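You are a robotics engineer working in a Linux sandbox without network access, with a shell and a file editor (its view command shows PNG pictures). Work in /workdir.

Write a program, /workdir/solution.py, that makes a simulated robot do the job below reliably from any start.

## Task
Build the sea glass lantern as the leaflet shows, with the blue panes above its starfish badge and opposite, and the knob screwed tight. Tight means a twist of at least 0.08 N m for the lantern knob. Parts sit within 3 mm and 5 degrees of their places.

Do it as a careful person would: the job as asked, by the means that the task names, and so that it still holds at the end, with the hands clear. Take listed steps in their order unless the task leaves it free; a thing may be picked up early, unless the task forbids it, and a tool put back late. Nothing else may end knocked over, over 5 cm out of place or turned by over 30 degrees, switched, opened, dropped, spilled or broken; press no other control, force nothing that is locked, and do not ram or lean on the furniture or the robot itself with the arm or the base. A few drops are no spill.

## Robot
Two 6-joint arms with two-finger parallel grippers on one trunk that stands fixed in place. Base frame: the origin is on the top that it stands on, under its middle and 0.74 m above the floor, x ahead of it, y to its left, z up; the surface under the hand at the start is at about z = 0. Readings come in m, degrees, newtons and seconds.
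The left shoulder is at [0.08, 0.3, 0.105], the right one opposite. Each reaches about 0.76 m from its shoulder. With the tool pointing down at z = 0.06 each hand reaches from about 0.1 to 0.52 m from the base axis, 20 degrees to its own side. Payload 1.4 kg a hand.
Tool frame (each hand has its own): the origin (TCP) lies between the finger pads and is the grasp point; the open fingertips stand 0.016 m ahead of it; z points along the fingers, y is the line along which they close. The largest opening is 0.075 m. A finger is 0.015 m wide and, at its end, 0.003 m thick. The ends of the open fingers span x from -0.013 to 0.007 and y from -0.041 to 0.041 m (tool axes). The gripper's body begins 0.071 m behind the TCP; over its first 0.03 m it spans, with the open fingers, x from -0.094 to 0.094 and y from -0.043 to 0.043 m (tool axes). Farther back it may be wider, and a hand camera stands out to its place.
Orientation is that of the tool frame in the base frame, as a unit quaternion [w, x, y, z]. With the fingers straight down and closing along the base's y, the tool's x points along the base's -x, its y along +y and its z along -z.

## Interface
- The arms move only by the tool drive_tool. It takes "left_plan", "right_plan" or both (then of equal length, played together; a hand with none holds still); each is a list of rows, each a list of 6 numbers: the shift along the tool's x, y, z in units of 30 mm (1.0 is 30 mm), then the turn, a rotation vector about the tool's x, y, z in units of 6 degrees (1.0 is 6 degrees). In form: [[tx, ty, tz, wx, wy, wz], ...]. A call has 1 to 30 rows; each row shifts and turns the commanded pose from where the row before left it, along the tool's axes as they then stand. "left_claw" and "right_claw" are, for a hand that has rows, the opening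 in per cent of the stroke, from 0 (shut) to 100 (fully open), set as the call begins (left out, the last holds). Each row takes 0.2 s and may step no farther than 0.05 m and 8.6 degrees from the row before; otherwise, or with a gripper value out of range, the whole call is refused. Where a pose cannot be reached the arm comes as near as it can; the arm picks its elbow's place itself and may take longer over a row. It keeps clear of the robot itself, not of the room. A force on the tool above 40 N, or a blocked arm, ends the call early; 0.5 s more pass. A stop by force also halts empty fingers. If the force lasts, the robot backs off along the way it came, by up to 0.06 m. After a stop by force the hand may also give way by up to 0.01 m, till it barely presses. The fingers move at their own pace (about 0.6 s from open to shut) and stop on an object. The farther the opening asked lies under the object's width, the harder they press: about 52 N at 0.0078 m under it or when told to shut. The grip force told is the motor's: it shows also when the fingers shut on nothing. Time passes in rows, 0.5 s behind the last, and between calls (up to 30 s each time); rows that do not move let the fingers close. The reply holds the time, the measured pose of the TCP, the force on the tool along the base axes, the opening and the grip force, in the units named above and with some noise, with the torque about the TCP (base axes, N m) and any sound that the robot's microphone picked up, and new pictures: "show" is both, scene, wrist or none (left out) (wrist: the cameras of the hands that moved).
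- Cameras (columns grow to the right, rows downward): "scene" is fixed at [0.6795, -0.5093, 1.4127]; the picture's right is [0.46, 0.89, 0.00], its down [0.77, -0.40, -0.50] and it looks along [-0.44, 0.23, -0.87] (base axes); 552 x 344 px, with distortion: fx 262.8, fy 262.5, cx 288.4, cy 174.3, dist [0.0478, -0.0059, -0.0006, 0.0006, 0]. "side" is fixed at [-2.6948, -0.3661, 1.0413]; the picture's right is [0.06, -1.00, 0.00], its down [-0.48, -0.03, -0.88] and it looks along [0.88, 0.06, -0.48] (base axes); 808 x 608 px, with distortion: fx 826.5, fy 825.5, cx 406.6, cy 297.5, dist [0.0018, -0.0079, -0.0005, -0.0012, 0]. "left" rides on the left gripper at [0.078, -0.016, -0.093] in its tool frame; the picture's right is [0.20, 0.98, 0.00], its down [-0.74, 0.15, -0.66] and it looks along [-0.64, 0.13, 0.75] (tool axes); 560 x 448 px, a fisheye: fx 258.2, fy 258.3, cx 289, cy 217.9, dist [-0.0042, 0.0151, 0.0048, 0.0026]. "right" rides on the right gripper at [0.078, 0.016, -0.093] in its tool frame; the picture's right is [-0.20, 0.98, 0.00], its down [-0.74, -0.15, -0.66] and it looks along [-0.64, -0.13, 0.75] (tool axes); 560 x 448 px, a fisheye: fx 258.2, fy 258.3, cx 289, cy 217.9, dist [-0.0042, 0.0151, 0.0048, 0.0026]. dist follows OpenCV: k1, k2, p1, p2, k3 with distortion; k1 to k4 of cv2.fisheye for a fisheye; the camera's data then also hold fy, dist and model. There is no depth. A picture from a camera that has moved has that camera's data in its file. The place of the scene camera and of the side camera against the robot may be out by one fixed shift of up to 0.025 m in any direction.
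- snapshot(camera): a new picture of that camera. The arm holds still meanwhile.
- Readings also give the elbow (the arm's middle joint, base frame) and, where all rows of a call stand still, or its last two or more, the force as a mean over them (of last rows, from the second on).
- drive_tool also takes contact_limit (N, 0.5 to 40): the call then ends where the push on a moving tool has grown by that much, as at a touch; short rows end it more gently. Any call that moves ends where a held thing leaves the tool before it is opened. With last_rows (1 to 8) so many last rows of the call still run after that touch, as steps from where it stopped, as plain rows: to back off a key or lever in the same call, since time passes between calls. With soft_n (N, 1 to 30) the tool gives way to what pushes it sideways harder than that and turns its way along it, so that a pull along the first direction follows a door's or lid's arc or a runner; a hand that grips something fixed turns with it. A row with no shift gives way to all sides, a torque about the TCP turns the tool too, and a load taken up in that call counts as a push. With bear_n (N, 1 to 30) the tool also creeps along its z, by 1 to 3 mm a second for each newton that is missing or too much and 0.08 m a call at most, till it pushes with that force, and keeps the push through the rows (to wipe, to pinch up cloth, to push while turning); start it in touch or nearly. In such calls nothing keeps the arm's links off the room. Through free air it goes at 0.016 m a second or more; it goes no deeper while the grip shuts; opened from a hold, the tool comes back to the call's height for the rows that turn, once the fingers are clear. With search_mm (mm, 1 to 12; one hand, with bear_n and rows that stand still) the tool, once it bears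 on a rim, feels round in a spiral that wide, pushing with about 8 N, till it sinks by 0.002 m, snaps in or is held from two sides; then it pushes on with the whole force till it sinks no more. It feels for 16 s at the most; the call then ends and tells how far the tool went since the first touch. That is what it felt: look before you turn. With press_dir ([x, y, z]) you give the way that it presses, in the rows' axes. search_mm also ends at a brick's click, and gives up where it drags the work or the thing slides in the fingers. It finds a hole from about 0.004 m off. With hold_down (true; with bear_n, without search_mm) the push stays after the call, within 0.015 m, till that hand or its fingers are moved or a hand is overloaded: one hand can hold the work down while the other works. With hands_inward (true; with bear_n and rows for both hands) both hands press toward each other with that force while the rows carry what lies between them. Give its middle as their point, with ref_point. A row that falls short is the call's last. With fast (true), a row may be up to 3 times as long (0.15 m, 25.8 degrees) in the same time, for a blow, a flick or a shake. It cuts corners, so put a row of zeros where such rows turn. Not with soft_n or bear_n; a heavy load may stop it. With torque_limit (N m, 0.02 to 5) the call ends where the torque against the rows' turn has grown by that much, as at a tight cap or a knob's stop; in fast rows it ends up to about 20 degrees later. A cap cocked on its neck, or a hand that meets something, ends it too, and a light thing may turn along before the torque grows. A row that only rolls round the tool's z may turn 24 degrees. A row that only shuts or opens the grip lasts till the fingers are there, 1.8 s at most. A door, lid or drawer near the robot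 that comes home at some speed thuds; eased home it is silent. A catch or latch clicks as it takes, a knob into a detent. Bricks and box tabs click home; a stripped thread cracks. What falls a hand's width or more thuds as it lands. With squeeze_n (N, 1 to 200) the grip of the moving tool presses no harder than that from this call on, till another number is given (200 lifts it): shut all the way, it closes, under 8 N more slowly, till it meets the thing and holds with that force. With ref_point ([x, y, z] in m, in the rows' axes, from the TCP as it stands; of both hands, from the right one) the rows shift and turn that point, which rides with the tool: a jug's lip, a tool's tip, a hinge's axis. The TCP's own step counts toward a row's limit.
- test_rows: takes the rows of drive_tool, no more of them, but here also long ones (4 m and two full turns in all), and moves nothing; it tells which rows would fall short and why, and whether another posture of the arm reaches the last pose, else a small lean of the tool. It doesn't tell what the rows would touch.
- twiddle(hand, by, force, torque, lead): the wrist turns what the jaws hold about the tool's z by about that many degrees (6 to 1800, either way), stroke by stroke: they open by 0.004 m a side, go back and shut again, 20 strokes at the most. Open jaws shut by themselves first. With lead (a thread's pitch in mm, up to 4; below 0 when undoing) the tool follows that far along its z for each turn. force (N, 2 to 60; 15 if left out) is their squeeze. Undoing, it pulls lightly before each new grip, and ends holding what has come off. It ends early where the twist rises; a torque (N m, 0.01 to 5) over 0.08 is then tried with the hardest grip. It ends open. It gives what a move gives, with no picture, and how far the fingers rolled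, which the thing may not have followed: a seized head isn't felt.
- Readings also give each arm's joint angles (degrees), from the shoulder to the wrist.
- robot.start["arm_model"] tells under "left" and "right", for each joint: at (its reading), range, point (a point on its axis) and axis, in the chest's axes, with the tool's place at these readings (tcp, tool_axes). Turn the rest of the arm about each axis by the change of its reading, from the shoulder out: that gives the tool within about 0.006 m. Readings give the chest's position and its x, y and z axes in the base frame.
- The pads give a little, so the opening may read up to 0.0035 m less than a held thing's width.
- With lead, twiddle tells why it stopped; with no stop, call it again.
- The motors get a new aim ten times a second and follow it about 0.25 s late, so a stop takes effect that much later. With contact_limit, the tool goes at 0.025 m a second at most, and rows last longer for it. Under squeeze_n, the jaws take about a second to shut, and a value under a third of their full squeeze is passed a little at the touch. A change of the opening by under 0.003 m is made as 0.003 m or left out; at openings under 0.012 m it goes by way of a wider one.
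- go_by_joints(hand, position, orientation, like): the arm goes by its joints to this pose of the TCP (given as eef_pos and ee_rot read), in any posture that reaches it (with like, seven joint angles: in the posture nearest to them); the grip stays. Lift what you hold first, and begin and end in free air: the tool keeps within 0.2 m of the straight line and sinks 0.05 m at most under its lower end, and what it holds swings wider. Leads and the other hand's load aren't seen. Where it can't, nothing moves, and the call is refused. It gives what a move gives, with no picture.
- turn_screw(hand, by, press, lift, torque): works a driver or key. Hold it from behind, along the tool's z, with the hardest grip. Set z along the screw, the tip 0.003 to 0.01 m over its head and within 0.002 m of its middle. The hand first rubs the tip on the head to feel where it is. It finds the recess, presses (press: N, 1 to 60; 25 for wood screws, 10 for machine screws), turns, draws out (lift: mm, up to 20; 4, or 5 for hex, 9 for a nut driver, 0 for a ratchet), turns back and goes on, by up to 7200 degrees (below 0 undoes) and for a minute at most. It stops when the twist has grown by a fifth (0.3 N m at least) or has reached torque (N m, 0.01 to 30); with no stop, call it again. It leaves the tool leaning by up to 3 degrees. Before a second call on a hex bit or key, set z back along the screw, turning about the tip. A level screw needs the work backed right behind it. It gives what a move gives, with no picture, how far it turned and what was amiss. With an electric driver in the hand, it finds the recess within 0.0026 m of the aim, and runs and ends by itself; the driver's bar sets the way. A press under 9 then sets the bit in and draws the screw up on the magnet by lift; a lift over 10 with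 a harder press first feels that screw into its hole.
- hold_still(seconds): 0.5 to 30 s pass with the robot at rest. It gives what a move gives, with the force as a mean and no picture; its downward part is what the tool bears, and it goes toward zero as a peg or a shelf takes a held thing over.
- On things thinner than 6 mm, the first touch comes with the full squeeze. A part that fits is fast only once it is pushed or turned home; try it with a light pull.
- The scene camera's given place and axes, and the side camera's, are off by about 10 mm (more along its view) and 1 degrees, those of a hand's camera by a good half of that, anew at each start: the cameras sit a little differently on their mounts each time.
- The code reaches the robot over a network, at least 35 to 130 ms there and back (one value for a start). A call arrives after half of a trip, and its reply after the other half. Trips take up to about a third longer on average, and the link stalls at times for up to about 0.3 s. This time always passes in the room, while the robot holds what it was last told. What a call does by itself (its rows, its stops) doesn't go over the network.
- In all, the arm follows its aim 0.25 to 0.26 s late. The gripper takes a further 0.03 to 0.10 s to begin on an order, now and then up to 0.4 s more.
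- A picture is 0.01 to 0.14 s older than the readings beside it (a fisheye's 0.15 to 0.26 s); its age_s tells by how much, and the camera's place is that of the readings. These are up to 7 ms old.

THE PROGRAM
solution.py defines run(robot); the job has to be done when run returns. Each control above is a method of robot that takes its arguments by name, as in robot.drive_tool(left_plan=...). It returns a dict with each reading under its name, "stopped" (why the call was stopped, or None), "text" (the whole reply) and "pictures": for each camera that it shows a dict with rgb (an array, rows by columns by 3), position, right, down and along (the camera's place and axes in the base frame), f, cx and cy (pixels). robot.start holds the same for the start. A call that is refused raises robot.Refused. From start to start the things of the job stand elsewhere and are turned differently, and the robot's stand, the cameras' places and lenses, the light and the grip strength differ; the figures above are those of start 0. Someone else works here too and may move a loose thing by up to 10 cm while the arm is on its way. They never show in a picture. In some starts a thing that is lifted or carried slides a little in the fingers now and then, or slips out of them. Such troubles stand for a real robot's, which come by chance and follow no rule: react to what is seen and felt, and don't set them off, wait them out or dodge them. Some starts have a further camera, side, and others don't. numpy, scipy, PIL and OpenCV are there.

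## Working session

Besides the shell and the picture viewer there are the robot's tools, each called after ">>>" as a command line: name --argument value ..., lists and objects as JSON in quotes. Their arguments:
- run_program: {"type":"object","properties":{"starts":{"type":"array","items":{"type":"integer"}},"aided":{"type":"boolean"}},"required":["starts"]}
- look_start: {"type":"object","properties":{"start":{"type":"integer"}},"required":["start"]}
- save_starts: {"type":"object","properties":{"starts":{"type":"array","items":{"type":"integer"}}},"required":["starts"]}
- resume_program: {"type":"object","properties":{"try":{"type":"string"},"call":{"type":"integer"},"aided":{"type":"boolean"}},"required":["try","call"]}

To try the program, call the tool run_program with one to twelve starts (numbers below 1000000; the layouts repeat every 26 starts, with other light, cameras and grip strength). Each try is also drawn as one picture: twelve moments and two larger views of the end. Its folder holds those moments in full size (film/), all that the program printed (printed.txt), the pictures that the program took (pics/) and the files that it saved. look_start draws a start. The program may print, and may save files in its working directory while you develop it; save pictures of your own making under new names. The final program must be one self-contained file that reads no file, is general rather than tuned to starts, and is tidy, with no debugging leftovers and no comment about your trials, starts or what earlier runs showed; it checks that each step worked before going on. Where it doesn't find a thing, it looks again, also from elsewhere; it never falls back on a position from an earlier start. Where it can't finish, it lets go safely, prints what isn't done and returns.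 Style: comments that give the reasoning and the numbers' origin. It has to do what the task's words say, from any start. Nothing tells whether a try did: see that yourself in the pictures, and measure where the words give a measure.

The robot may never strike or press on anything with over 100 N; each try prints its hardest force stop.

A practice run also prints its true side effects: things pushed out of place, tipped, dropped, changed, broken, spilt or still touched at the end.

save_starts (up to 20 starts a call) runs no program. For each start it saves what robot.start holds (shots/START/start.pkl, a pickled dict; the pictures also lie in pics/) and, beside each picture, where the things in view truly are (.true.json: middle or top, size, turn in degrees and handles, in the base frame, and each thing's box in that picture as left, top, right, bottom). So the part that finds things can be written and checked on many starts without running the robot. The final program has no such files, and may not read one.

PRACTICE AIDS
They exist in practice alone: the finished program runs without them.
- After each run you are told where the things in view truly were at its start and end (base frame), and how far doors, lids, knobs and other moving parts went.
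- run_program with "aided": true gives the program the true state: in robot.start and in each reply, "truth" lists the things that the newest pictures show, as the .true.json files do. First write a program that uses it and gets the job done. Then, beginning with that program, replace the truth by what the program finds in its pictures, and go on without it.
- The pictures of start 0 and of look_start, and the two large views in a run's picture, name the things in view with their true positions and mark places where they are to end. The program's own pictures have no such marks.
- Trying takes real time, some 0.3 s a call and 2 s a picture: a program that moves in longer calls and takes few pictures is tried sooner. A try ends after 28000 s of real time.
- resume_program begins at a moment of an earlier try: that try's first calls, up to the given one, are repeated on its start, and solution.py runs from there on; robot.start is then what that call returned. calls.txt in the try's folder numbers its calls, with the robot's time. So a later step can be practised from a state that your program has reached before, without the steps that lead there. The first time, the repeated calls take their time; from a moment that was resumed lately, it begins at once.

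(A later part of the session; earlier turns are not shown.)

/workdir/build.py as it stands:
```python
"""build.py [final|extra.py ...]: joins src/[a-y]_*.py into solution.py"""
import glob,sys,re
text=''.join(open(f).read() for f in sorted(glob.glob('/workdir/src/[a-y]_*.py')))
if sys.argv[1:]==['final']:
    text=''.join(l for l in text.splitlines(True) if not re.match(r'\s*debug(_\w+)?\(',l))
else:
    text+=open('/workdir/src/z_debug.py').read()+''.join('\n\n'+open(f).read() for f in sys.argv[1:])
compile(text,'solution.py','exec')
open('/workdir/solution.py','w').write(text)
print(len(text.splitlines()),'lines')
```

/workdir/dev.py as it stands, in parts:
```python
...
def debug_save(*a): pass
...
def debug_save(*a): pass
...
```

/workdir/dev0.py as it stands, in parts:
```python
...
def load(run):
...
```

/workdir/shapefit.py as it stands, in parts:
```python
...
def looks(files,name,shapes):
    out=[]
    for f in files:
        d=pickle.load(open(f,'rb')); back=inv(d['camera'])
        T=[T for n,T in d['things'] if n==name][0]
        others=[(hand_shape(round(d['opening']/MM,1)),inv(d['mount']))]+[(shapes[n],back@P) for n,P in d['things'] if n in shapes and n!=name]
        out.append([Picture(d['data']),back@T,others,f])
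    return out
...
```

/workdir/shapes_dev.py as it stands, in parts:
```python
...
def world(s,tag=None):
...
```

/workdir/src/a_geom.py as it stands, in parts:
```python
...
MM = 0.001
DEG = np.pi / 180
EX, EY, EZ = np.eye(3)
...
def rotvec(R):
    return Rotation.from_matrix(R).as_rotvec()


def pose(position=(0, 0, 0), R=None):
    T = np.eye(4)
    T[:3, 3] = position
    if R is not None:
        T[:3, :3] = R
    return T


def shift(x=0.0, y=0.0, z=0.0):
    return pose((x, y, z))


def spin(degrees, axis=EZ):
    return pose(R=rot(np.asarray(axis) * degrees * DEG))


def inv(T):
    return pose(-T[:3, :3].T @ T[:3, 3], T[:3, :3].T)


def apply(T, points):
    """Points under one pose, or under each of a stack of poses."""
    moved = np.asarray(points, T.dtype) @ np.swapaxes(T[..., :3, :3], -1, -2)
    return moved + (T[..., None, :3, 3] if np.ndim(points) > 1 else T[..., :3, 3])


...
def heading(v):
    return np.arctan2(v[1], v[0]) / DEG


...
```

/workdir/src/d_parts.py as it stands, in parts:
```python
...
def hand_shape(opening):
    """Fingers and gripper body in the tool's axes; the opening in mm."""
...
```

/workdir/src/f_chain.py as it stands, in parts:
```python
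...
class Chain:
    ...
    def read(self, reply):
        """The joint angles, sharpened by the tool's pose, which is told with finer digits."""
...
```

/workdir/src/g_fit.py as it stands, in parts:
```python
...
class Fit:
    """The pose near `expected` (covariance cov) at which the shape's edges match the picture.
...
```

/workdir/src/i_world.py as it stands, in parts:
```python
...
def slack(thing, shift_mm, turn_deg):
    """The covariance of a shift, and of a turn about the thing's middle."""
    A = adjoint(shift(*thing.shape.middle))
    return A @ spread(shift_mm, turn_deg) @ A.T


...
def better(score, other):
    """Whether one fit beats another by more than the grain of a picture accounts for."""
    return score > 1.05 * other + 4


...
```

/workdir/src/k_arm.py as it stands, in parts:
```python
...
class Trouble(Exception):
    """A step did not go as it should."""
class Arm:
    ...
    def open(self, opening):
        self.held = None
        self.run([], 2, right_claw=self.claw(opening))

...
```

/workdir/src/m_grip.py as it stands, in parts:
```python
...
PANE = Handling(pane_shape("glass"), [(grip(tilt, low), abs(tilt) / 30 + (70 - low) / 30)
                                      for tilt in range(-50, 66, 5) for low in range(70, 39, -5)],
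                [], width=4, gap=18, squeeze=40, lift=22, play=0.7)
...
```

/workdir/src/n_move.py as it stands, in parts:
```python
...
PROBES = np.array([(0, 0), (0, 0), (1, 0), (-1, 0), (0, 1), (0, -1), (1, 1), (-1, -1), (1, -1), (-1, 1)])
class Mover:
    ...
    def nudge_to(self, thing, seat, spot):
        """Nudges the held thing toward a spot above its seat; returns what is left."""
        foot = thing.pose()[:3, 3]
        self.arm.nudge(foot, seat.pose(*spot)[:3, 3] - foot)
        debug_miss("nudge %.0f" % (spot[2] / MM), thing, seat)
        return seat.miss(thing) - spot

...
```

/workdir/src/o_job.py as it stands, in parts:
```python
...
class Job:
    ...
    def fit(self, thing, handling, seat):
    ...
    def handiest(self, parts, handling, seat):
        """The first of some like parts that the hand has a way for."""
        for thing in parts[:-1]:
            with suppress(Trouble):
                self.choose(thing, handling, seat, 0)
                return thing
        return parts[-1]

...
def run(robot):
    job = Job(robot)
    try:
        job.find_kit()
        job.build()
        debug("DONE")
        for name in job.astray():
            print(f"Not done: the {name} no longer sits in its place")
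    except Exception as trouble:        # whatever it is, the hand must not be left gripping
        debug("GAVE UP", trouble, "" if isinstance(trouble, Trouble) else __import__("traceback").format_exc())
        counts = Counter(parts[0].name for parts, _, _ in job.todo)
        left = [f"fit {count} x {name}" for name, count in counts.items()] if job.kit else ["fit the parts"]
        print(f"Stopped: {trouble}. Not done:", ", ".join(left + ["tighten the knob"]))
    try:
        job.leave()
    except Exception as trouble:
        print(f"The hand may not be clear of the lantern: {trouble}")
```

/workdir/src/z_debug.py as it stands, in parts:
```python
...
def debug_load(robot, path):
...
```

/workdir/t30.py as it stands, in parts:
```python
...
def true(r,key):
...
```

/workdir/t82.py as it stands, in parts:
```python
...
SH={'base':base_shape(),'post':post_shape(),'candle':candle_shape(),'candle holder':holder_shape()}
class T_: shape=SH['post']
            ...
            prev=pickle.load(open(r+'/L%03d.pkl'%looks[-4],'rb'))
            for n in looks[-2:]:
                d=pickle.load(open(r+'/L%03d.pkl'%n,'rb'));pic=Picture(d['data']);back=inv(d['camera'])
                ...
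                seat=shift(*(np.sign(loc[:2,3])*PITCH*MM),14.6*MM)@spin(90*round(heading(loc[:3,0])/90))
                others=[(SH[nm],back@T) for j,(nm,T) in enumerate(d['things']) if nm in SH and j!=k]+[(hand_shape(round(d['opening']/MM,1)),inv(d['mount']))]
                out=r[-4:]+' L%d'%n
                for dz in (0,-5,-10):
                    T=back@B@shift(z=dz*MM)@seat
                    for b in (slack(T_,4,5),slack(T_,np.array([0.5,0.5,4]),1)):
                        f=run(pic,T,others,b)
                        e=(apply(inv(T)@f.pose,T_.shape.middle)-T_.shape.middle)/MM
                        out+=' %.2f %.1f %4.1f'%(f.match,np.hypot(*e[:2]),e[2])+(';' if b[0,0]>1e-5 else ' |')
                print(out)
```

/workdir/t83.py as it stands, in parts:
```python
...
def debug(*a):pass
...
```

```bash
cd /workdir; cat exp/x16.py; grep CHECKPOINT runs/056_start1147/log.txt; cat > t85.py <<'E'
s=open('t82.py').read()
s=s.replace("looks[-2:]","looks[-3:]")
a=s.index("                others=[(SH"); b=s.index("                print(out)")
s=s[:a]+'''                out=r[-4:]+' L%d'%n
                for dz in (0,-10):
                    others=[(SH[nm],back@shift(z=dz*MM*(nm=='base'))@T) for j,(nm,T) in enumerate(d['things']) if nm in SH and j!=k]+[(hand_shape(round(d['opening']/MM,1)),inv(d['mount']))]
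                    T=back@B@shift(z=dz*MM)@seat
                    sc={h:Fit(pic,T_.shape,T@shift(z=h*MM),slack(T_,0.8,0.8)+slack(T_,1.2*EZ,0),others).score for h in range(-10,16,5)}
                    h=max(sc,key=sc.get); res.setdefault((looks[-3:].index(n),dz),[]).append(h if better(sc[h],sc[0]) else 0)
'''+"for k in sorted(res): print(k,res[k])\n"
res={}
exec(s)
E
python t85.py
```

```text
def run(robot):
    job = Job(robot)
    try:
        job.find_kit()
        debug_save(job, "0")
        for t in job.world.things:
            debug("FOUND", t.name, apply(t.pose(), t.shape.middle).round(3).tolist(), "%.0f" % heading(t.pose()[:3, 0]))
    except Exception as trouble:
        debug("GAVE UP", trouble)
CHECKPOINT 1 call 37
CHECKPOINT 2 call 77
CHECKPOINT 3 call 108
CHECKPOINT 4 call 132
CHECKPOINT 5 call 199
CHECKPOINT 6 call 221
(0, -10) [10, 10, 10, 10, 0, 10, 10, 10, 10, 10, 10, 10, 10, 10, 0]
(0, 0) [0, 0, 0, 0, 0, 0, 0, 0, 0, 0, 0, 0, 0, 0, 0]
(1, -10) [10, 10, 10, 10, 15, 10, 10, 10, 10, 10, 10, 10, 10, 10, 10]
(1, 0) [0, 0, 0, 0, 0, 0, 0, 0, 0, 0, 0, 0, 0, 0, 0]
(2, -10) [10, 5, 10, 0, 10, 10, 10, 10, 10, 10, 10, 10, 10, 10, 10]
(2, 0) [0, 0, 0, 0, 0, 0, 0, 0, 0, 0, 0, 0, 0, 0, 0]
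```

```bash
cd /workdir; cat > exp/x17.py <<'E'
def run(robot):
    job = debug_load(robot, "/workdir/runs/056_start1147/ck_6.pkl")
    for t in job.world.things:
        t.shape.pegged = t.name == "post"
    job.mover.taken = None
    good = PROBES.astype(float)
    put = job.mover.put
    spoil = [0]
    def spoilt(thing, handling, seat, *a):
        bad = spoil[0] > 0 and seat.drop > 0
        spoil[0] -= bad
        globals()["PROBES"] = good * 0 + ((2.3, 0) if seat.local[0, 0] + seat.local[1, 0] else (0, 0)) if bad else good
        return put(thing, handling, seat, *a)
    job.mover.put = spoilt
    try:
        for k in range(2):
            spoil[0] = k
            parts, handling, seat = job.todo[0]
            thing = job.handiest(parts, handling, seat)
            job.fit(thing, handling, seat)
            parts.remove(thing)
            job.todo.pop(0)
    except Exception as trouble:
        debug("GAVE UP", trouble, __import__("traceback").format_exc())
E
python build.py exp/x17.py
```

```text
2853 lines
```

>>> resume_program --try "056_start1147" --call 221

```text
start 1147: the program ran to its end; ended at 793 s after 143 calls; force stops 0; side effects: none; picture: runs/058_start1147/film.png
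truly, at the start (base frame, m): lantern post middle [0.587, -0.454, 0.069], turned -45.0 degrees; lantern post middle [0.626, -0.414, 0.069], turned -45.0 degrees; lantern post middle [0.666, -0.375, 0.069], turned -45.0 degrees; lantern post middle [0.706, -0.335, 0.069], turned -45.0 degrees; blue mosaic pane middle [0.253, 0.117, 0.055], turned -45.0 degrees; green mosaic pane middle [0.134, -0.001, 0.055], turned -45.0 degrees; green mosaic pane middle [0.214, 0.078, 0.055], turned -45.0 degrees; blue mosaic pane middle [0.174, 0.038, 0.055], turned -45.0 degrees; brass candle holder middle [0.209, -0.063, 0.019], turned -45.0 degrees; battery candle middle [0.207, -0.188, 0.019], turned 141.0 degrees; lantern top frame middle [0.319, -0.004, 0.013], turned -45.0 degrees; lantern roof middle [0.538, -0.315, 0.039], turned 133.0 degrees; lantern knob middle [0.399, -0.407, 0.016], turned -62.0 degrees; lantern base middle [0.398, -0.175, 0.019], turned -45.0 degrees; lantern post board middle [0.578, -0.327, 0.012], turned -45.0 degrees; lantern pane board middle [0.246, 0.006, 0.011], turned -45.0 degrees
truly, at the end (base frame, m): lantern post middle [0.33, -0.174, 0.075], turned 45.0 degrees; lantern post middle [0.398, -0.243, 0.075], turned 45.0 degrees; lantern post middle [0.398, -0.107, 0.075], turned -45.0 degrees; lantern post middle [0.466, -0.175, 0.075], turned 45.0 degrees; blue mosaic pane middle [0.365, -0.209, 0.079], turned 135.0 degrees; green mosaic pane middle [0.134, -0.001, 0.055], turned -45.0 degrees; green mosaic pane middle [0.214, 0.078, 0.055], turned -45.0 degrees; blue mosaic pane middle [0.433, -0.141, 0.079], turned 135.0 degrees; brass candle holder middle [0.397, -0.175, 0.043], turned -44.0 degrees; battery candle middle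 [0.397, -0.175, 0.065], turned -125.0 degrees; lantern top frame middle [0.319, -0.004, 0.013], turned -45.0 degrees; lantern roof middle [0.538, -0.315, 0.039], turned 133.0 degrees; lantern knob middle [0.399, -0.407, 0.016], turned -62.0 degrees; lantern base middle [0.398, -0.175, 0.019], turned -45.0 degrees; lantern pane board middle [0.246, 0.006, 0.011], turned -45.0 degrees; lantern leaflet middle [0.582, 0.009, 0.133], turned -45.0 degrees
```

```bash
cd /workdir; grep "TRIAL\|ST hover\|ST arrive\|TROUBLE\|=====\|choose\|GAVE\|Error\|ST left\|inspected\|refind\|ST down" runs/058_start1147/log.txt | cut -c1-110 | head -70
```

```text
choose blue pane cost 8.2 tilt 60 height 79 x -5 goal 1 [ 0.    0.    1.    0.44 -0.15  0.03]
===== blue pane
choose blue pane cost 8.2 tilt 60 height 79 x -5 goal 1 [ 0.    0.    1.    0.44 -0.15  0.03]
ST arrive [ 13.6  -0.8 121. ] [ 4.1 -7.6  0.3] sd [4.1 0.7 2.2]
ST arrive [  1.1  -5.6 122.9] [ 3.2 -1.3  0.5] sd [0.7 0.5 1.1]
TRIAL [0. 0.]
ST hover [ -0.2  -0.1 113.4] [ 3.2 -0.4  0. ] sd [0.6 0.4 1. ]
TRIAL [0. 0.]
ST hover [ -9.4  -0.1 108.3] [2.5 5.4 0.3] sd [2.8 0.5 1.5]
ST arrive [  3.   -1.4 126.5] [ 4.4 -0.7 -0.1] sd [1.3 0.7 1.2]
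ST arrive [ -0.   -0.1 124.7] [ 5.1 -0.2 -0.1] sd [1.  0.6 1. ]
ST hover [ -0.4  -1.9 113.5] [ 2.6  0.1 -0.1] sd [0.9 0.6 0.9]
TRIAL [1.75 0.  ]
ST hover [-10.7   0.7 109.9] [2.6 6.7 0.7] sd [1.9 0.6 1. ]
ST arrive [ -1.   -0.  124.1] [ 5.1  0.6 -0.2] sd [1.5 0.6 0.8]
ST hover [  1.   -0.1 112.2] [3.  0.2 0.2] sd [1.4 0.6 0.7]
TRIAL [-1.75  0.  ]
ST hover [ -7.3  -2.1 111.5] [ 2.2  3.5 -0. ] sd [2.2 0.7 0.8]
TRIAL [0.   1.75]
ST hover [ -2.4   0.8 110.8] [ 2.8  0.6 -0.2] sd [1.9 0.7 0.7]
ST arrive [ -1.7   0.  123.8] [4.8 0.5 0.1] sd [1.8 0.6 0.6]
ST hover [ -1.6   2.9 113.1] [ 3.8  0.5 -0.2] sd [1.7 0.6 0.6]
TRIAL [ 0.   -1.75]
ST hover [ -0.5  -1.9 111.8] [2.5 0.1 0.1] sd [1.7 0.6 0.5]
TROUBLE the blue pane does not go in
ST arrive [-1.2 -1.9 20.5] [-12.7  -6.8  -0.7] sd [2.5 1.4 1. ]
TRIAL [0. 0.]
ST hover [-0.6  0.8  7.3] [-3.9 -1.9  0.2] sd [2.4 1.5 0.9]
TRIAL [0. 0.]
ST hover [-0.5 -1.8  8. ] [-3.9 -1.8 -0.5] sd [2.4 1.5 0.8]
TRIAL [1.75 0.  ]
ST hover [ 0.2 -1.7  6.9] [-3.7 -1.5 -0.5] sd [2.3 1.5 0.8]
TRIAL [-1.75  0.  ]
ST hover [-3.4  1.6  6.2] [-3.9 -2.2  0.3] sd [2.2 1.4 0.8]
TRIAL [0.   1.75]
ST hover [-1.  -0.5  6.3] [-4.3 -1.7 -0.6] sd [2.2 1.4 0.7]
TRIAL [ 0.   -1.75]
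ST hover [-2.1 -1.6  7. ] [-3.6 -1.5 -0. ] sd [2.2 1.4 0.7]
ST arrive [-1.  -2.1 22. ] [-13.4  -7.2  -0.3] sd [2.1 1.4 0.8]
TRIAL [0. 0.]
ST hover [-1.7 -1.3  4.6] [-3.9 -1.5  0.1] sd [2.1 1.4 0.7]
ST down -1 [0.3 3.6 1. ] [ 0.6 -0.1  0.2] sd [2.  1.4 0.6]
ST left [ 1.9  3.3 -1.7] [ 0.8 -2.1 -0.7] sd [2.9 1.9 1.4]
refind blue pane moved 5.7 tilt 3 at [0.27, -0.354, 0.047]
choose blue pane cost 8.7 tilt 55 height 75 x -5 goal 1 [ 0.    0.    1.    0.44 -0.15  0.03]
ST arrive [ -2.5   0.  121.5] [4.5 0.3 0.2] sd [0.4 0.3 0.3]
TRIAL [0. 0.]
ST hover [ -1.3   0.3 111.1] [2.8 0.1 0.1] sd [0.4 0.3 0.3]
ST down 70 [-0.6  0.1 66.2] [ 0.   0.3 -0.2] sd [0.3 0.3 0.2]
ST down 19 [-0.9 -0.5 19. ] [-0.1 -0.1 -0. ] sd [0.3 0.2 0.2]
ST left [-0.  0.  0.] [-0.  0. -0.] sd [1.  1.  0.8]
ST inspected [-0.1 -0.1 -0.3] [-0.1  0.1 -0.1] sd [0.9 1.  0.5]
===== blue pane
choose blue pane cost 3.3 tilt 45 height 86 x -4 goal 1 [ 0.    0.    1.    0.37 -0.22  0.03]
ST arrive [ -2.4  -0.9 123.1] [ 5.6 -0.6  0.9] sd [0.4 0.3 0.9]
TRIAL [4.02 0.  ]
ST hover [  1.8  -2.  111.9] [ 3.3 -0.4  0.2] sd [0.3 0.3 0.8]
ST down 70 [ 1.9 -0.5 67.7] [-0.1  0.3 -0.4] sd [0.4 0.3 0.7]
ST down -1 [0.3 0.5 0.2] [0.4 0.  0.2] sd [0.3 0.3 0.7]
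ST left [-0.1  0.1 -0.2] [0.  0.2 0.4] sd [1.  1.  0.8]
```

```bash
cd /workdir; cat > exp/x17.py <<'E'
def run(robot):
    job = debug_load(robot, "/workdir/runs/056_start1147/ck_6.pkl")
    for t in job.world.things:
        t.shape.pegged = t.name == "post"
    job.mover.taken = None
    old = debug_miss
    def miss(tag, thing, seat):
        old(tag, thing, seat)
        tr = job.arm.reply.get("truth") or []
        if isinstance(tr, dict): tr = tr.get("things", [])
        if tag.startswith(("hover", "arrive", "down")) and seat.drop:
            base = job.kit.base.pose()
            est = apply(inv(seat.pose()) @ thing.pose(), thing.shape.middle)
            for t in tr:
                if "pane" in t["name"] and "board" not in t["name"] and t["centre"][2] > 0.1:
                    R = seat.pose()[:3, :3]; a = (round((heading(R[:, 0]) - 45) / 90) * 90 + 45)
                    S = shift(0.432, -0.141, 0.032) @ spin(a)
                    debug("TRUTH", (apply(inv(S), np.array(t["centre"])) / MM).round(1), "est", (est / MM).round(1), "tilt", t.get("tilt"), "est", (rotvec((inv(seat.pose()) @ thing.pose())[:3, :3]) / DEG).round(1))
    globals()["debug_miss"] = miss
    try:
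        parts, handling, seat = job.todo[0]
        thing = job.handiest(parts, PANE, seat)
        job.fit(thing, PANE, seat)
    except Exception as trouble:
        debug("GAVE UP", trouble, __import__("traceback").format_exc())
E
python build.py exp/x17.py; python -c "
import json,glob
print(json.load(open(glob.glob('shots/3/pics/*right.true.json')[0]))['things'][0])"
```

```text
2854 lines
{'name': 'lantern post', 'centre': [0.587, -0.454, 0.069], 'size': [0.018, 0.018, 0.122], 'yaw': -45.0, 'tilt': 0, 'foot_top_z': [0.008, 0.131]}
```

>>> resume_program --try "056_start1147" --call 221 --aided true

```text
start 1147: the program ran to its end; ended at 543 s after 26 calls; force stops 0; side effects: none; picture: runs/059_start1147/film.png
truly, at the start (base frame, m): lantern post middle [0.587, -0.454, 0.069], turned -45.0 degrees; lantern post middle [0.626, -0.414, 0.069], turned -45.0 degrees; lantern post middle [0.666, -0.375, 0.069], turned -45.0 degrees; lantern post middle [0.706, -0.335, 0.069], turned -45.0 degrees; blue mosaic pane middle [0.253, 0.117, 0.055], turned -45.0 degrees; green mosaic pane middle [0.134, -0.001, 0.055], turned -45.0 degrees; green mosaic pane middle [0.214, 0.078, 0.055], turned -45.0 degrees; blue mosaic pane middle [0.174, 0.038, 0.055], turned -45.0 degrees; brass candle holder middle [0.209, -0.063, 0.019], turned -45.0 degrees; battery candle middle [0.207, -0.188, 0.019], turned 141.0 degrees; lantern top frame middle [0.319, -0.004, 0.013], turned -45.0 degrees; lantern roof middle [0.538, -0.315, 0.039], turned 133.0 degrees; lantern knob middle [0.399, -0.407, 0.016], turned -62.0 degrees; lantern base middle [0.398, -0.175, 0.019], turned -45.0 degrees; lantern post board middle [0.578, -0.327, 0.012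], turned -45.0 degrees; lantern pane board middle [0.246, 0.006, 0.011], turned -45.0 degrees
truly, at the end (base frame, m): lantern post middle [0.33, -0.175, 0.075], turned 45.0 degrees; lantern post middle [0.398, -0.242, 0.075], turned 45.0 degrees; lantern post middle [0.398, -0.107, 0.075], turned -45.0 degrees; lantern post middle [0.466, -0.175, 0.075], turned 45.0 degrees; blue mosaic pane middle [0.253, 0.117, 0.055], turned -45.0 degrees; green mosaic pane middle [0.134, -0.002, 0.055], turned -45.0 degrees; green mosaic pane middle [0.213, 0.078, 0.055], turned -45.0 degrees; blue mosaic pane middle [0.432, -0.141, 0.079], turned 135.0 degrees; brass candle holder middle [0.397, -0.175, 0.043], turned -44.0 degrees; battery candle middle [0.397, -0.175, 0.065], turned -125.0 degrees; lantern top frame middle [0.319, -0.004, 0.013], turned -45.0 degrees; lantern roof middle [0.538, -0.315, 0.039], turned 133.0 degrees; lantern knob middle [0.399, -0.407, 0.016], turned -62.0 degrees; lantern base middle [0.398, -0.175, 0.019], turned -45.0 degrees; lantern post board middle [0.579, -0.327, 0.012], turned -45.0 degrees; lantern leaflet middle [0.582, 0.009, 0.133], turned -45.0 degrees
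```

```bash
cd /workdir; grep "TRIAL\|TRUTH\|ST hover\|TROUBLE\|=====\|choose\|GAVE\|Error\|ST left\|inspected\|refind\|ST down" runs/059_start1147/log.txt | cut -c1-110 | head -60
```

```text
choose blue pane cost 8.2 tilt 60 height 79 x -5 goal 1 [ 0.    0.    1.    0.44 -0.15  0.03]
===== blue pane
choose blue pane cost 8.2 tilt 60 height 79 x -5 goal 1 [ 0.    0.    1.    0.44 -0.15  0.03]
TRUTH [ -4.2  -4.2 170. ] est [ -3.6  -4.8 170.6] tilt 4 est [4.2 0.5 0.5]
TRIAL [0. 0.]
ST hover [ -2.3  -0.7 110.6] [2.8 0.5 0. ] sd [0.4 0.3 0.3]
TRUTH [ -2.8  -2.8 157. ] est [ -1.9  -3.  157.6] tilt 3 est [2.8 0.5 0. ]
ST down 70 [ 0.  -0.7 67.1] [-0.3  0.5 -0.7] sd [0.4 0.3 0.2]
TRUTH [ -0.   -1.4 114. ] est [  0.5  -0.5 114.1] tilt 1 est [-0.3  0.5 -0.7]
ST down 19 [-0.  -0.6 16. ] [ 0.2  0.4 -0.1] sd [0.4 0.2 0.2]
ST left [-0.  0.  0.] [-0.  0. -0.] sd [1.  1.  0.8]
ST inspected [-0.  -0.1 -0.3] [-0.1  0.  -0. ] sd [0.9 1.  0.5]
```

```bash
cd /workdir; python - <<'E'
s=open('exp/x17.py').read()
s=s.replace('''    try:
        parts''','''    hover, n = job.mover.hover, [0]
    line_up, lower = job.mover.line_up, job.mover.lower
    def spoilt(thing, handling, seat, offset):
        n[0] += 1
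        return line_up(thing, handling, seat, offset + (7 * MM * (n[0] < 2), 0))
    job.mover.line_up = spoilt
    job.mover.lower = lambda thing, seat, offset, let_go: lower(thing, seat, offset + (7 * MM * (n[0] < 2), 0), let_go)
    try:
        parts''')
open('exp/x18.py','w').write(s)
E
python build.py exp/x18.py
```

```text
2861 lines
```

>>> resume_program --try "056_start1147" --call 221 --aided true

```text
start 1147: the program ran to its end; ended at 555 s after 32 calls; force stops 0; side effects: none; picture: runs/060_start1147/film.png
truly, at the start (base frame, m): lantern post middle [0.587, -0.454, 0.069], turned -45.0 degrees; lantern post middle [0.626, -0.414, 0.069], turned -45.0 degrees; lantern post middle [0.666, -0.375, 0.069], turned -45.0 degrees; lantern post middle [0.706, -0.335, 0.069], turned -45.0 degrees; blue mosaic pane middle [0.253, 0.117, 0.055], turned -45.0 degrees; green mosaic pane middle [0.134, -0.001, 0.055], turned -45.0 degrees; green mosaic pane middle [0.214, 0.078, 0.055], turned -45.0 degrees; blue mosaic pane middle [0.174, 0.038, 0.055], turned -45.0 degrees; brass candle holder middle [0.209, -0.063, 0.019], turned -45.0 degrees; battery candle middle [0.207, -0.188, 0.019], turned 141.0 degrees; lantern top frame middle [0.319, -0.004, 0.013], turned -45.0 degrees; lantern roof middle [0.538, -0.315, 0.039], turned 133.0 degrees; lantern knob middle [0.399, -0.407, 0.016], turned -62.0 degrees; lantern base middle [0.398, -0.175, 0.019], turned -45.0 degrees; lantern post board middle [0.578, -0.327, 0.012], turned -45.0 degrees; lantern pane board middle [0.246, 0.006, 0.011], turned -45.0 degrees
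truly, at the end (base frame, m): lantern post middle [0.33, -0.175, 0.075], turned 45.0 degrees; lantern post middle [0.398, -0.242, 0.075], turned 45.0 degrees; lantern post middle [0.398, -0.107, 0.075], turned -45.0 degrees; lantern post middle [0.466, -0.174, 0.075], turned 45.0 degrees; blue mosaic pane middle [0.253, 0.117, 0.055], turned -45.0 degrees; green mosaic pane middle [0.134, -0.001, 0.055], turned -45.0 degrees; green mosaic pane middle [0.214, 0.078, 0.055], turned -45.0 degrees; blue mosaic pane middle [0.433, -0.14, 0.079], turned 135.0 degrees; brass candle holder middle [0.397, -0.175, 0.043], turned -44.0 degrees; battery candle middle [0.397, -0.175, 0.065], turned -125.0 degrees; lantern top frame middle [0.319, -0.004, 0.013], turned -45.0 degrees; lantern roof middle [0.538, -0.315, 0.039], turned 133.0 degrees; lantern knob middle [0.399, -0.407, 0.016], turned -62.0 degrees; lantern base middle [0.398, -0.175, 0.019], turned -45.0 degrees; lantern post board middle [0.579, -0.327, 0.012], turned -45.0 degrees; lantern leaflet middle [0.582, 0.009, 0.133], turned -45.0 degrees
```

```bash
cd /workdir; grep "TRIAL\|TRUTH\|TROUBLE\|=====\|choose\|GAVE\|Error\|ST left\|inspected\|refind\|ST down" runs/060_start1147/log.txt | cut -c1-110 | head -60
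```

```text
choose blue pane cost 8.2 tilt 60 height 79 x -5 goal 1 [ 0.    0.    1.    0.44 -0.15  0.03]
===== blue pane
choose blue pane cost 8.2 tilt 60 height 79 x -5 goal 1 [ 0.    0.    1.    0.44 -0.15  0.03]
TRUTH [ -2.8  -5.7 169. ] est [ -1.3  -5.2 169.4] tilt 5 est [ 4.4 -2.2  0.3]
TRIAL [0. 0.]
TRUTH [ -1.4  -4.2 158. ] est [ -0.3  -4.1 157.9] tilt 2 est [ 2.2 -0.1  0.2]
TRIAL [0. 0.]
TRUTH [ -0.   -4.2 156. ] est [  1.5  -5.2 156.5] tilt 3 est [ 2.2 -0.  -0.2]
ST down 70 [-0.9 -0.9 67.6] [-0.5  0.4 -0.6] sd [0.8 0.3 0.5]
TRUTH [ -2.1  -0.7 114. ] est [ -0.5  -0.5 114.6] tilt 0 est [-0.5  0.4 -0.6]
ST down 19 [-0.7 -0.2 17.7] [0.2 0.2 0. ] sd [0.8 0.3 0.5]
ST left [0. 0. 0.] [ 0.  0. -0.] sd [1.  1.  0.8]
ST inspected [ 0.  -0.1 -0.2] [-0.2 -0.   0. ] sd [0.9 1.  0.5]
```

```bash
cd /workdir; python - <<'E'
s=open('exp/x17.py').read()
s=s.replace('''        old(tag, thing, seat)
''','''        old(tag, thing, seat)
        if tag == "arrive" and not done:
            done.append(1)
            debug_save(job, "arr")
''').replace("    old = debug_miss\n","    old, done = debug_miss, []\n")
open('exp/x19.py','w').write(s)
E
python build.py exp/x19.py
```

```text
2857 lines
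```

>>> resume_program --try "056_start1147" --call 221

```text
start 1147: the program ran to its end; ended at 539 s after 23 calls; force stops 0; side effects: none; picture: runs/061_start1147/film.png
truly, at the start (base frame, m): lantern post middle [0.587, -0.454, 0.069], turned -45.0 degrees; lantern post middle [0.626, -0.414, 0.069], turned -45.0 degrees; lantern post middle [0.666, -0.375, 0.069], turned -45.0 degrees; lantern post middle [0.706, -0.335, 0.069], turned -45.0 degrees; blue mosaic pane middle [0.253, 0.117, 0.055], turned -45.0 degrees; green mosaic pane middle [0.134, -0.001, 0.055], turned -45.0 degrees; green mosaic pane middle [0.214, 0.078, 0.055], turned -45.0 degrees; blue mosaic pane middle [0.174, 0.038, 0.055], turned -45.0 degrees; brass candle holder middle [0.209, -0.063, 0.019], turned -45.0 degrees; battery candle middle [0.207, -0.188, 0.019], turned 141.0 degrees; lantern top frame middle [0.319, -0.004, 0.013], turned -45.0 degrees; lantern roof middle [0.538, -0.315, 0.039], turned 133.0 degrees; lantern knob middle [0.399, -0.407, 0.016], turned -62.0 degrees; lantern base middle [0.398, -0.175, 0.019], turned -45.0 degrees; lantern post board middle [0.578, -0.327, 0.012], turned -45.0 degrees; lantern pane board middle [0.246, 0.006, 0.011], turned -45.0 degrees
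truly, at the end (base frame, m): lantern post middle [0.33, -0.175, 0.075], turned 45.0 degrees; lantern post middle [0.398, -0.242, 0.075], turned 45.0 degrees; lantern post middle [0.398, -0.107, 0.075], turned -45.0 degrees; lantern post middle [0.466, -0.175, 0.075], turned 45.0 degrees; blue mosaic pane middle [0.253, 0.117, 0.055], turned -45.0 degrees; green mosaic pane middle [0.134, -0.001, 0.055], turned -45.0 degrees; green mosaic pane middle [0.214, 0.078, 0.055], turned -45.0 degrees; blue mosaic pane middle [0.433, -0.141, 0.079], turned 135.0 degrees; brass candle holder middle [0.397, -0.175, 0.043], turned -44.0 degrees; battery candle middle [0.397, -0.175, 0.065], turned -125.0 degrees; lantern top frame middle [0.319, -0.004, 0.013], turned -45.0 degrees; lantern roof middle [0.538, -0.315, 0.039], turned 133.0 degrees; lantern knob middle [0.399, -0.407, 0.016], turned -62.0 degrees; lantern base middle [0.398, -0.175, 0.019], turned -45.0 degrees; lantern post board middle [0.579, -0.327, 0.012], turned -45.0 degrees; lantern leaflet middle [0.582, 0.009, 0.133], turned -45.0 degrees
```

```bash
cd /workdir; grep "TRIAL\|ST arrive\|CHECK\|TROUBLE\|=====\|choose\|GAVE\|Error\|ST left\|inspected\|refind\|ST down" runs/061_start1147/log.txt | cut -c1-110 | head -60
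```

```text
choose blue pane cost 8.2 tilt 60 height 79 x -5 goal 1 [ 0.    0.    1.    0.44 -0.15  0.03]
===== blue pane
choose blue pane cost 8.2 tilt 60 height 79 x -5 goal 1 [ 0.    0.    1.    0.44 -0.15  0.03]
ST arrive [ -4.   -1.8 125.6] [4.5 0.5 0.7] sd [0.9 0.3 0.5]
CHECKPOINT arr call 230
TRIAL [0. 0.]
ST down 70 [ 0.8 -0.6 67.4] [-0.7  0.4 -0.5] sd [0.8 0.3 0.4]
ST down 19 [-0.  -0.8 19.1] [-0.   0.2 -0.3] sd [0.8 0.3 0.4]
ST left [-0.  0.  0.] [ 0.  0. -0.] sd [1.  1.  0.8]
ST inspected [ 0.  -0.1 -0.3] [-0.2 -0.1  0. ] sd [0.9 1.  0.5]
```

```bash
cd /workdir; python - <<'E'
s=open('exp/x17.py').read()
s=s.replace('''    try:
        parts''','''    m, n = job.mover, [0]
    line_up = m.line_up
    def spoilt(thing, handling, seat, offset):
        n[0] += 1
        if n[0] > 6:
            return line_up(thing, handling, seat, offset)
        if n[0] < 3:
            m.nudge_to(thing, seat, np.array([9, 0, 110]) * MM)
            for z in (100, 96):
                m.nudge_to(thing, seat, np.array([9, 0, z]) * MM)
        return False
    m.line_up = spoilt
    try:
        parts''')
open('exp/x20.py','w').write(s)
E
python build.py exp/x20.py
```

```text
2866 lines
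```

>>> resume_program --try "056_start1147" --call 221 --aided true

```text
start 1147: the program ran to its end; ended at 593 s after 46 calls; force stops 0; side effects: none; picture: runs/062_start1147/film.png
truly, at the start (base frame, m): lantern post middle [0.587, -0.454, 0.069], turned -45.0 degrees; lantern post middle [0.626, -0.414, 0.069], turned -45.0 degrees; lantern post middle [0.666, -0.375, 0.069], turned -45.0 degrees; lantern post middle [0.706, -0.335, 0.069], turned -45.0 degrees; blue mosaic pane middle [0.253, 0.117, 0.055], turned -45.0 degrees; green mosaic pane middle [0.134, -0.001, 0.055], turned -45.0 degrees; green mosaic pane middle [0.214, 0.078, 0.055], turned -45.0 degrees; blue mosaic pane middle [0.174, 0.038, 0.055], turned -45.0 degrees; brass candle holder middle [0.209, -0.063, 0.019], turned -45.0 degrees; battery candle middle [0.207, -0.188, 0.019], turned 141.0 degrees; lantern top frame middle [0.319, -0.004, 0.013], turned -45.0 degrees; lantern roof middle [0.538, -0.315, 0.039], turned 133.0 degrees; lantern knob middle [0.399, -0.407, 0.016], turned -62.0 degrees; lantern base middle [0.398, -0.175, 0.019], turned -45.0 degrees; lantern post board middle [0.578, -0.327, 0.012], turned -45.0 degrees; lantern pane board middle [0.246, 0.006, 0.011], turned -45.0 degrees
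truly, at the end (base frame, m): lantern post middle [0.33, -0.175, 0.075], turned 45.0 degrees; lantern post middle [0.398, -0.242, 0.075], turned 45.0 degrees; lantern post middle [0.398, -0.107, 0.075], turned -45.0 degrees; lantern post middle [0.466, -0.175, 0.075], turned 45.0 degrees; blue mosaic pane middle [0.253, 0.117, 0.055], turned -45.0 degrees; green mosaic pane middle [0.134, -0.001, 0.055], turned -45.0 degrees; green mosaic pane middle [0.214, 0.078, 0.055], turned -45.0 degrees; blue mosaic pane middle [0.432, -0.14, 0.079], turned 135.0 degrees; brass candle holder middle [0.397, -0.175, 0.043], turned -44.0 degrees; battery candle middle [0.397, -0.175, 0.065], turned -125.0 degrees; lantern top frame middle [0.319, -0.004, 0.013], turned -45.0 degrees; lantern roof middle [0.538, -0.315, 0.039], turned 133.0 degrees; lantern knob middle [0.399, -0.407, 0.016], turned -62.0 degrees; lantern base middle [0.398, -0.175, 0.019], turned -45.0 degrees; lantern post board middle [0.579, -0.327, 0.012], turned -45.0 degrees; lantern leaflet middle [0.582, 0.009, 0.133], turned -45.0 degrees
```

```bash
cd /workdir; grep "TRIAL\|TRUTH\|ST arrive\|CHECK\|TROUBLE\|=====\|choose\|GAVE\|Error\|ST left\|inspected\|refind\|ST down" runs/062_start1147/log.txt | cut -c1-100 | head -60
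```

```text
choose blue pane cost 8.2 tilt 60 height 79 x -5 goal 1 [ 0.    0.    1.    0.44 -0.15  0.03]
===== blue pane
choose blue pane cost 8.2 tilt 60 height 79 x -5 goal 1 [ 0.    0.    1.    0.44 -0.15  0.03]
ST arrive [ -3.6  -2.1 124.3] [4.4 0.4 0.5] sd [0.9 0.3 0.5]
TRUTH [ -4.2  -5.7 171. ] est [ -3.3  -5.7 171.2] tilt 5 est [4.4 0.4 0.5]
TRIAL [0. 0.]
TRUTH [ -2.8   0.  156. ] est [ -1.6  -0.1 156.8] tilt 4 est [ 3.4  0.3 -0. ]
TRIAL [0. 0.]
TRUTH [  2.1  -4.9 154. ] est [  2.8  -4.6 154.7] tilt 2 est [ 1.6 -0.1 -0.3]
TRIAL [1.75 0.  ]
TRUTH [ -0.   -1.4 155. ] est [  1.7  -1.8 155.4] tilt 3 est [ 2.5 -0.1 -0.1]
TRIAL [-1.75  0.  ]
TRUTH [ -4.2  -2.8 158. ] est [ -2.4  -2.8 159. ] tilt 3 est [ 2.7 -0.1 -0.1]
TRIAL [0.   1.75]
TRUTH [ -4.2   0.  157. ] est [ -2.   -0.  157.8] tilt 3 est [ 2.4 -0.1  0.3]
TRIAL [ 0.   -1.75]
TRUTH [ -2.8  -2.8 156. ] est [ -1.4  -3.1 157.3] tilt 3 est [ 2.6 -0.1  0.3]
TROUBLE the blue pane does not go in
ST arrive [ -1.3  -1.  120.7] [4.5 0.2 0.1] sd [0.8 0.3 0.4]
TRUTH [ -3.5  -4.9 167. ] est [ -1.1  -4.8 167.6] tilt 5 est [4.5 0.2 0.1]
TRIAL [0. 0.]
TRUTH [ -2.1  -3.5 155. ] est [ -0.1  -4.  156.6] tilt 2 est [ 2.3 -0.1 -0.2]
ST down 70 [ 0.7  0.5 68.9] [-0.3  0.1 -0.4] sd [0.8 0.3 0.4]
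TRUTH [ -2.1   0.7 115. ] est [  0.8   0.7 115.9] tilt 0 est [-0.3  0.1 -0.4]
ST down 19 [ 0.5 -0.6 19.1] [ 0.  -0.1 -0.2] sd [0.7 0.2 0.3]
ST left [-0.  0.  0.] [ 0.  0. -0.] sd [1.  1.  0.8]
ST inspected [-0.  -0.1 -0.3] [-0.1  0.  -0. ] sd [0.9 1.  0.5]
```

```bash
cd /workdir; python - <<'E'
s=open('exp/x17.py').read()
s=s.replace('''    try:
        parts''','''    m, n = job.mover, [0]
    line_up = m.line_up
    def spoilt(thing, handling, seat, offset):
        n[0] += 1
        if n[0] > 1:
            return line_up(thing, handling, seat, offset)
        m.taken = m.taken @ spin(10, EY)
        raise Trouble("test")
    m.line_up = spoilt
    try:
        parts''')
open('exp/x21.py','w').write(s)
E
python build.py exp/x21.py
```

```text
2863 lines
```

>>> resume_program --try "056_start1147" --call 221

```text
start 1147: the program ran to its end; ended at 630 s after 62 calls; force stops 0; side effects: none; picture: runs/063_start1147/film.png
truly, at the start (base frame, m): lantern post middle [0.587, -0.454, 0.069], turned -45.0 degrees; lantern post middle [0.626, -0.414, 0.069], turned -45.0 degrees; lantern post middle [0.666, -0.375, 0.069], turned -45.0 degrees; lantern post middle [0.706, -0.335, 0.069], turned -45.0 degrees; blue mosaic pane middle [0.253, 0.117, 0.055], turned -45.0 degrees; green mosaic pane middle [0.134, -0.001, 0.055], turned -45.0 degrees; green mosaic pane middle [0.214, 0.078, 0.055], turned -45.0 degrees; blue mosaic pane middle [0.174, 0.038, 0.055], turned -45.0 degrees; brass candle holder middle [0.209, -0.063, 0.019], turned -45.0 degrees; battery candle middle [0.207, -0.188, 0.019], turned 141.0 degrees; lantern top frame middle [0.319, -0.004, 0.013], turned -45.0 degrees; lantern roof middle [0.538, -0.315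, 0.039], turned 133.0 degrees; lantern knob middle [0.399, -0.407, 0.016], turned -62.0 degrees; lantern base middle [0.398, -0.175, 0.019], turned -45.0 degrees; lantern post board middle [0.578, -0.327, 0.012], turned -45.0 degrees; lantern pane board middle [0.246, 0.006, 0.011], turned -45.0 degrees
truly, at the end (base frame, m): lantern post middle [0.33, -0.175, 0.075], turned 45.0 degrees; lantern post middle [0.398, -0.242, 0.075], turned 45.0 degrees; lantern post middle [0.398, -0.107, 0.075], turned -45.0 degrees; lantern post middle [0.466, -0.175, 0.075], turned 45.0 degrees; blue mosaic pane middle [0.253, 0.117, 0.055], turned -45.0 degrees; green mosaic pane middle [0.134, -0.002, 0.055], turned -45.0 degrees; green mosaic pane middle [0.213, 0.078, 0.055], turned -45.0 degrees; blue mosaic pane middle [0.432, -0.141, 0.079], turned 135.0 degrees; brass candle holder middle [0.397, -0.175, 0.043], turned -44.0 degrees; battery candle middle [0.397, -0.175, 0.065], turned -125.0 degrees; lantern top frame middle [0.319, -0.004, 0.013], turned -45.0 degrees; lantern roof middle [0.538, -0.315, 0.039], turned 133.0 degrees; lantern knob middle [0.399, -0.407, 0.016], turned -62.0 degrees; lantern base middle [0.398, -0.175, 0.019], turned -45.0 degrees; lantern post board middle [0.579, -0.327, 0.012], turned -45.0 degrees; lantern leaflet middle [0.582, 0.009, 0.133], turned -45.0 degrees
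```

```bash
cd /workdir; grep "TRIAL\|TRUTH\|ST arrive\|CHECK\|TROUBLE\|=====\|choose\|GAVE\|Error\|ST left\|inspected\|refind\|ST down" runs/063_start1147/log.txt | cut -c1-100 | head -60
```

```text
choose blue pane cost 8.2 tilt 60 height 79 x -5 goal 1 [ 0.    0.    1.    0.44 -0.15  0.03]
===== blue pane
choose blue pane cost 8.2 tilt 60 height 79 x -5 goal 1 [ 0.    0.    1.    0.44 -0.15  0.03]
ST arrive [ -3.1  -1.2 123.4] [ 4.  -0.2  0.4] sd [1.1 0.4 0.6]
TRIAL [0. 0.]
TROUBLE test
ST arrive [ 6.2  0.5 31.3] [ 3.5 -0.9 -0.7] sd [0.8 0.4 0.4]
TRIAL [0. 0.]
ST down -1 [-3.5  0.1  0.6] [0.4 0.2 0.3] sd [0.8 0.4 0.4]
ST left [-0.1 -0.2  0.3] [ 0.  -0.3 -0.1] sd [1.  0.6 0.6]
refind pane board moved 2.0 tilt 0 at [0.255, 0.002, 0.051]
refind blue pane moved 1.1 tilt 0 at [0.18, 0.037, 0.055]
choose blue pane cost 8.8 tilt 55 height 75 x -5 goal 1 [ 0.    0.    1.    0.44 -0.15  0.03]
ST arrive [ -2.4  -0.1 124.2] [4.5 0.1 0.6] sd [0.4 0.3 0.3]
TRIAL [0. 0.]
ST down 70 [-0.   0.4 67.2] [-0.6  0.2 -0. ] sd [0.4 0.3 0.2]
ST down 19 [-0.6  0.4 17.7] [-0.3 -0.2  0.1] sd [0.3 0.2 0.2]
ST left [-0.  0.  0.] [ 0.  0. -0.] sd [1.  1.  0.8]
ST inspected [ 0.  -0.2 -0.5] [-0. -0.  0.] sd [0.9 1.  0.5]
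```

```bash
cd /workdir && python build.py final && python lint.py && cp solution.py final_v3.py && rm -rf old/src_v3 && cp -r src old/src_v3 && wc -l solution.py && ls runs | tail -5
```

```text
2708 lines
unused attrs []
unused defs []
unused top []
undefined []
long []
2708 solution.py
059_start1147
060_start1147
061_start1147
062_start1147
063_start1147
```

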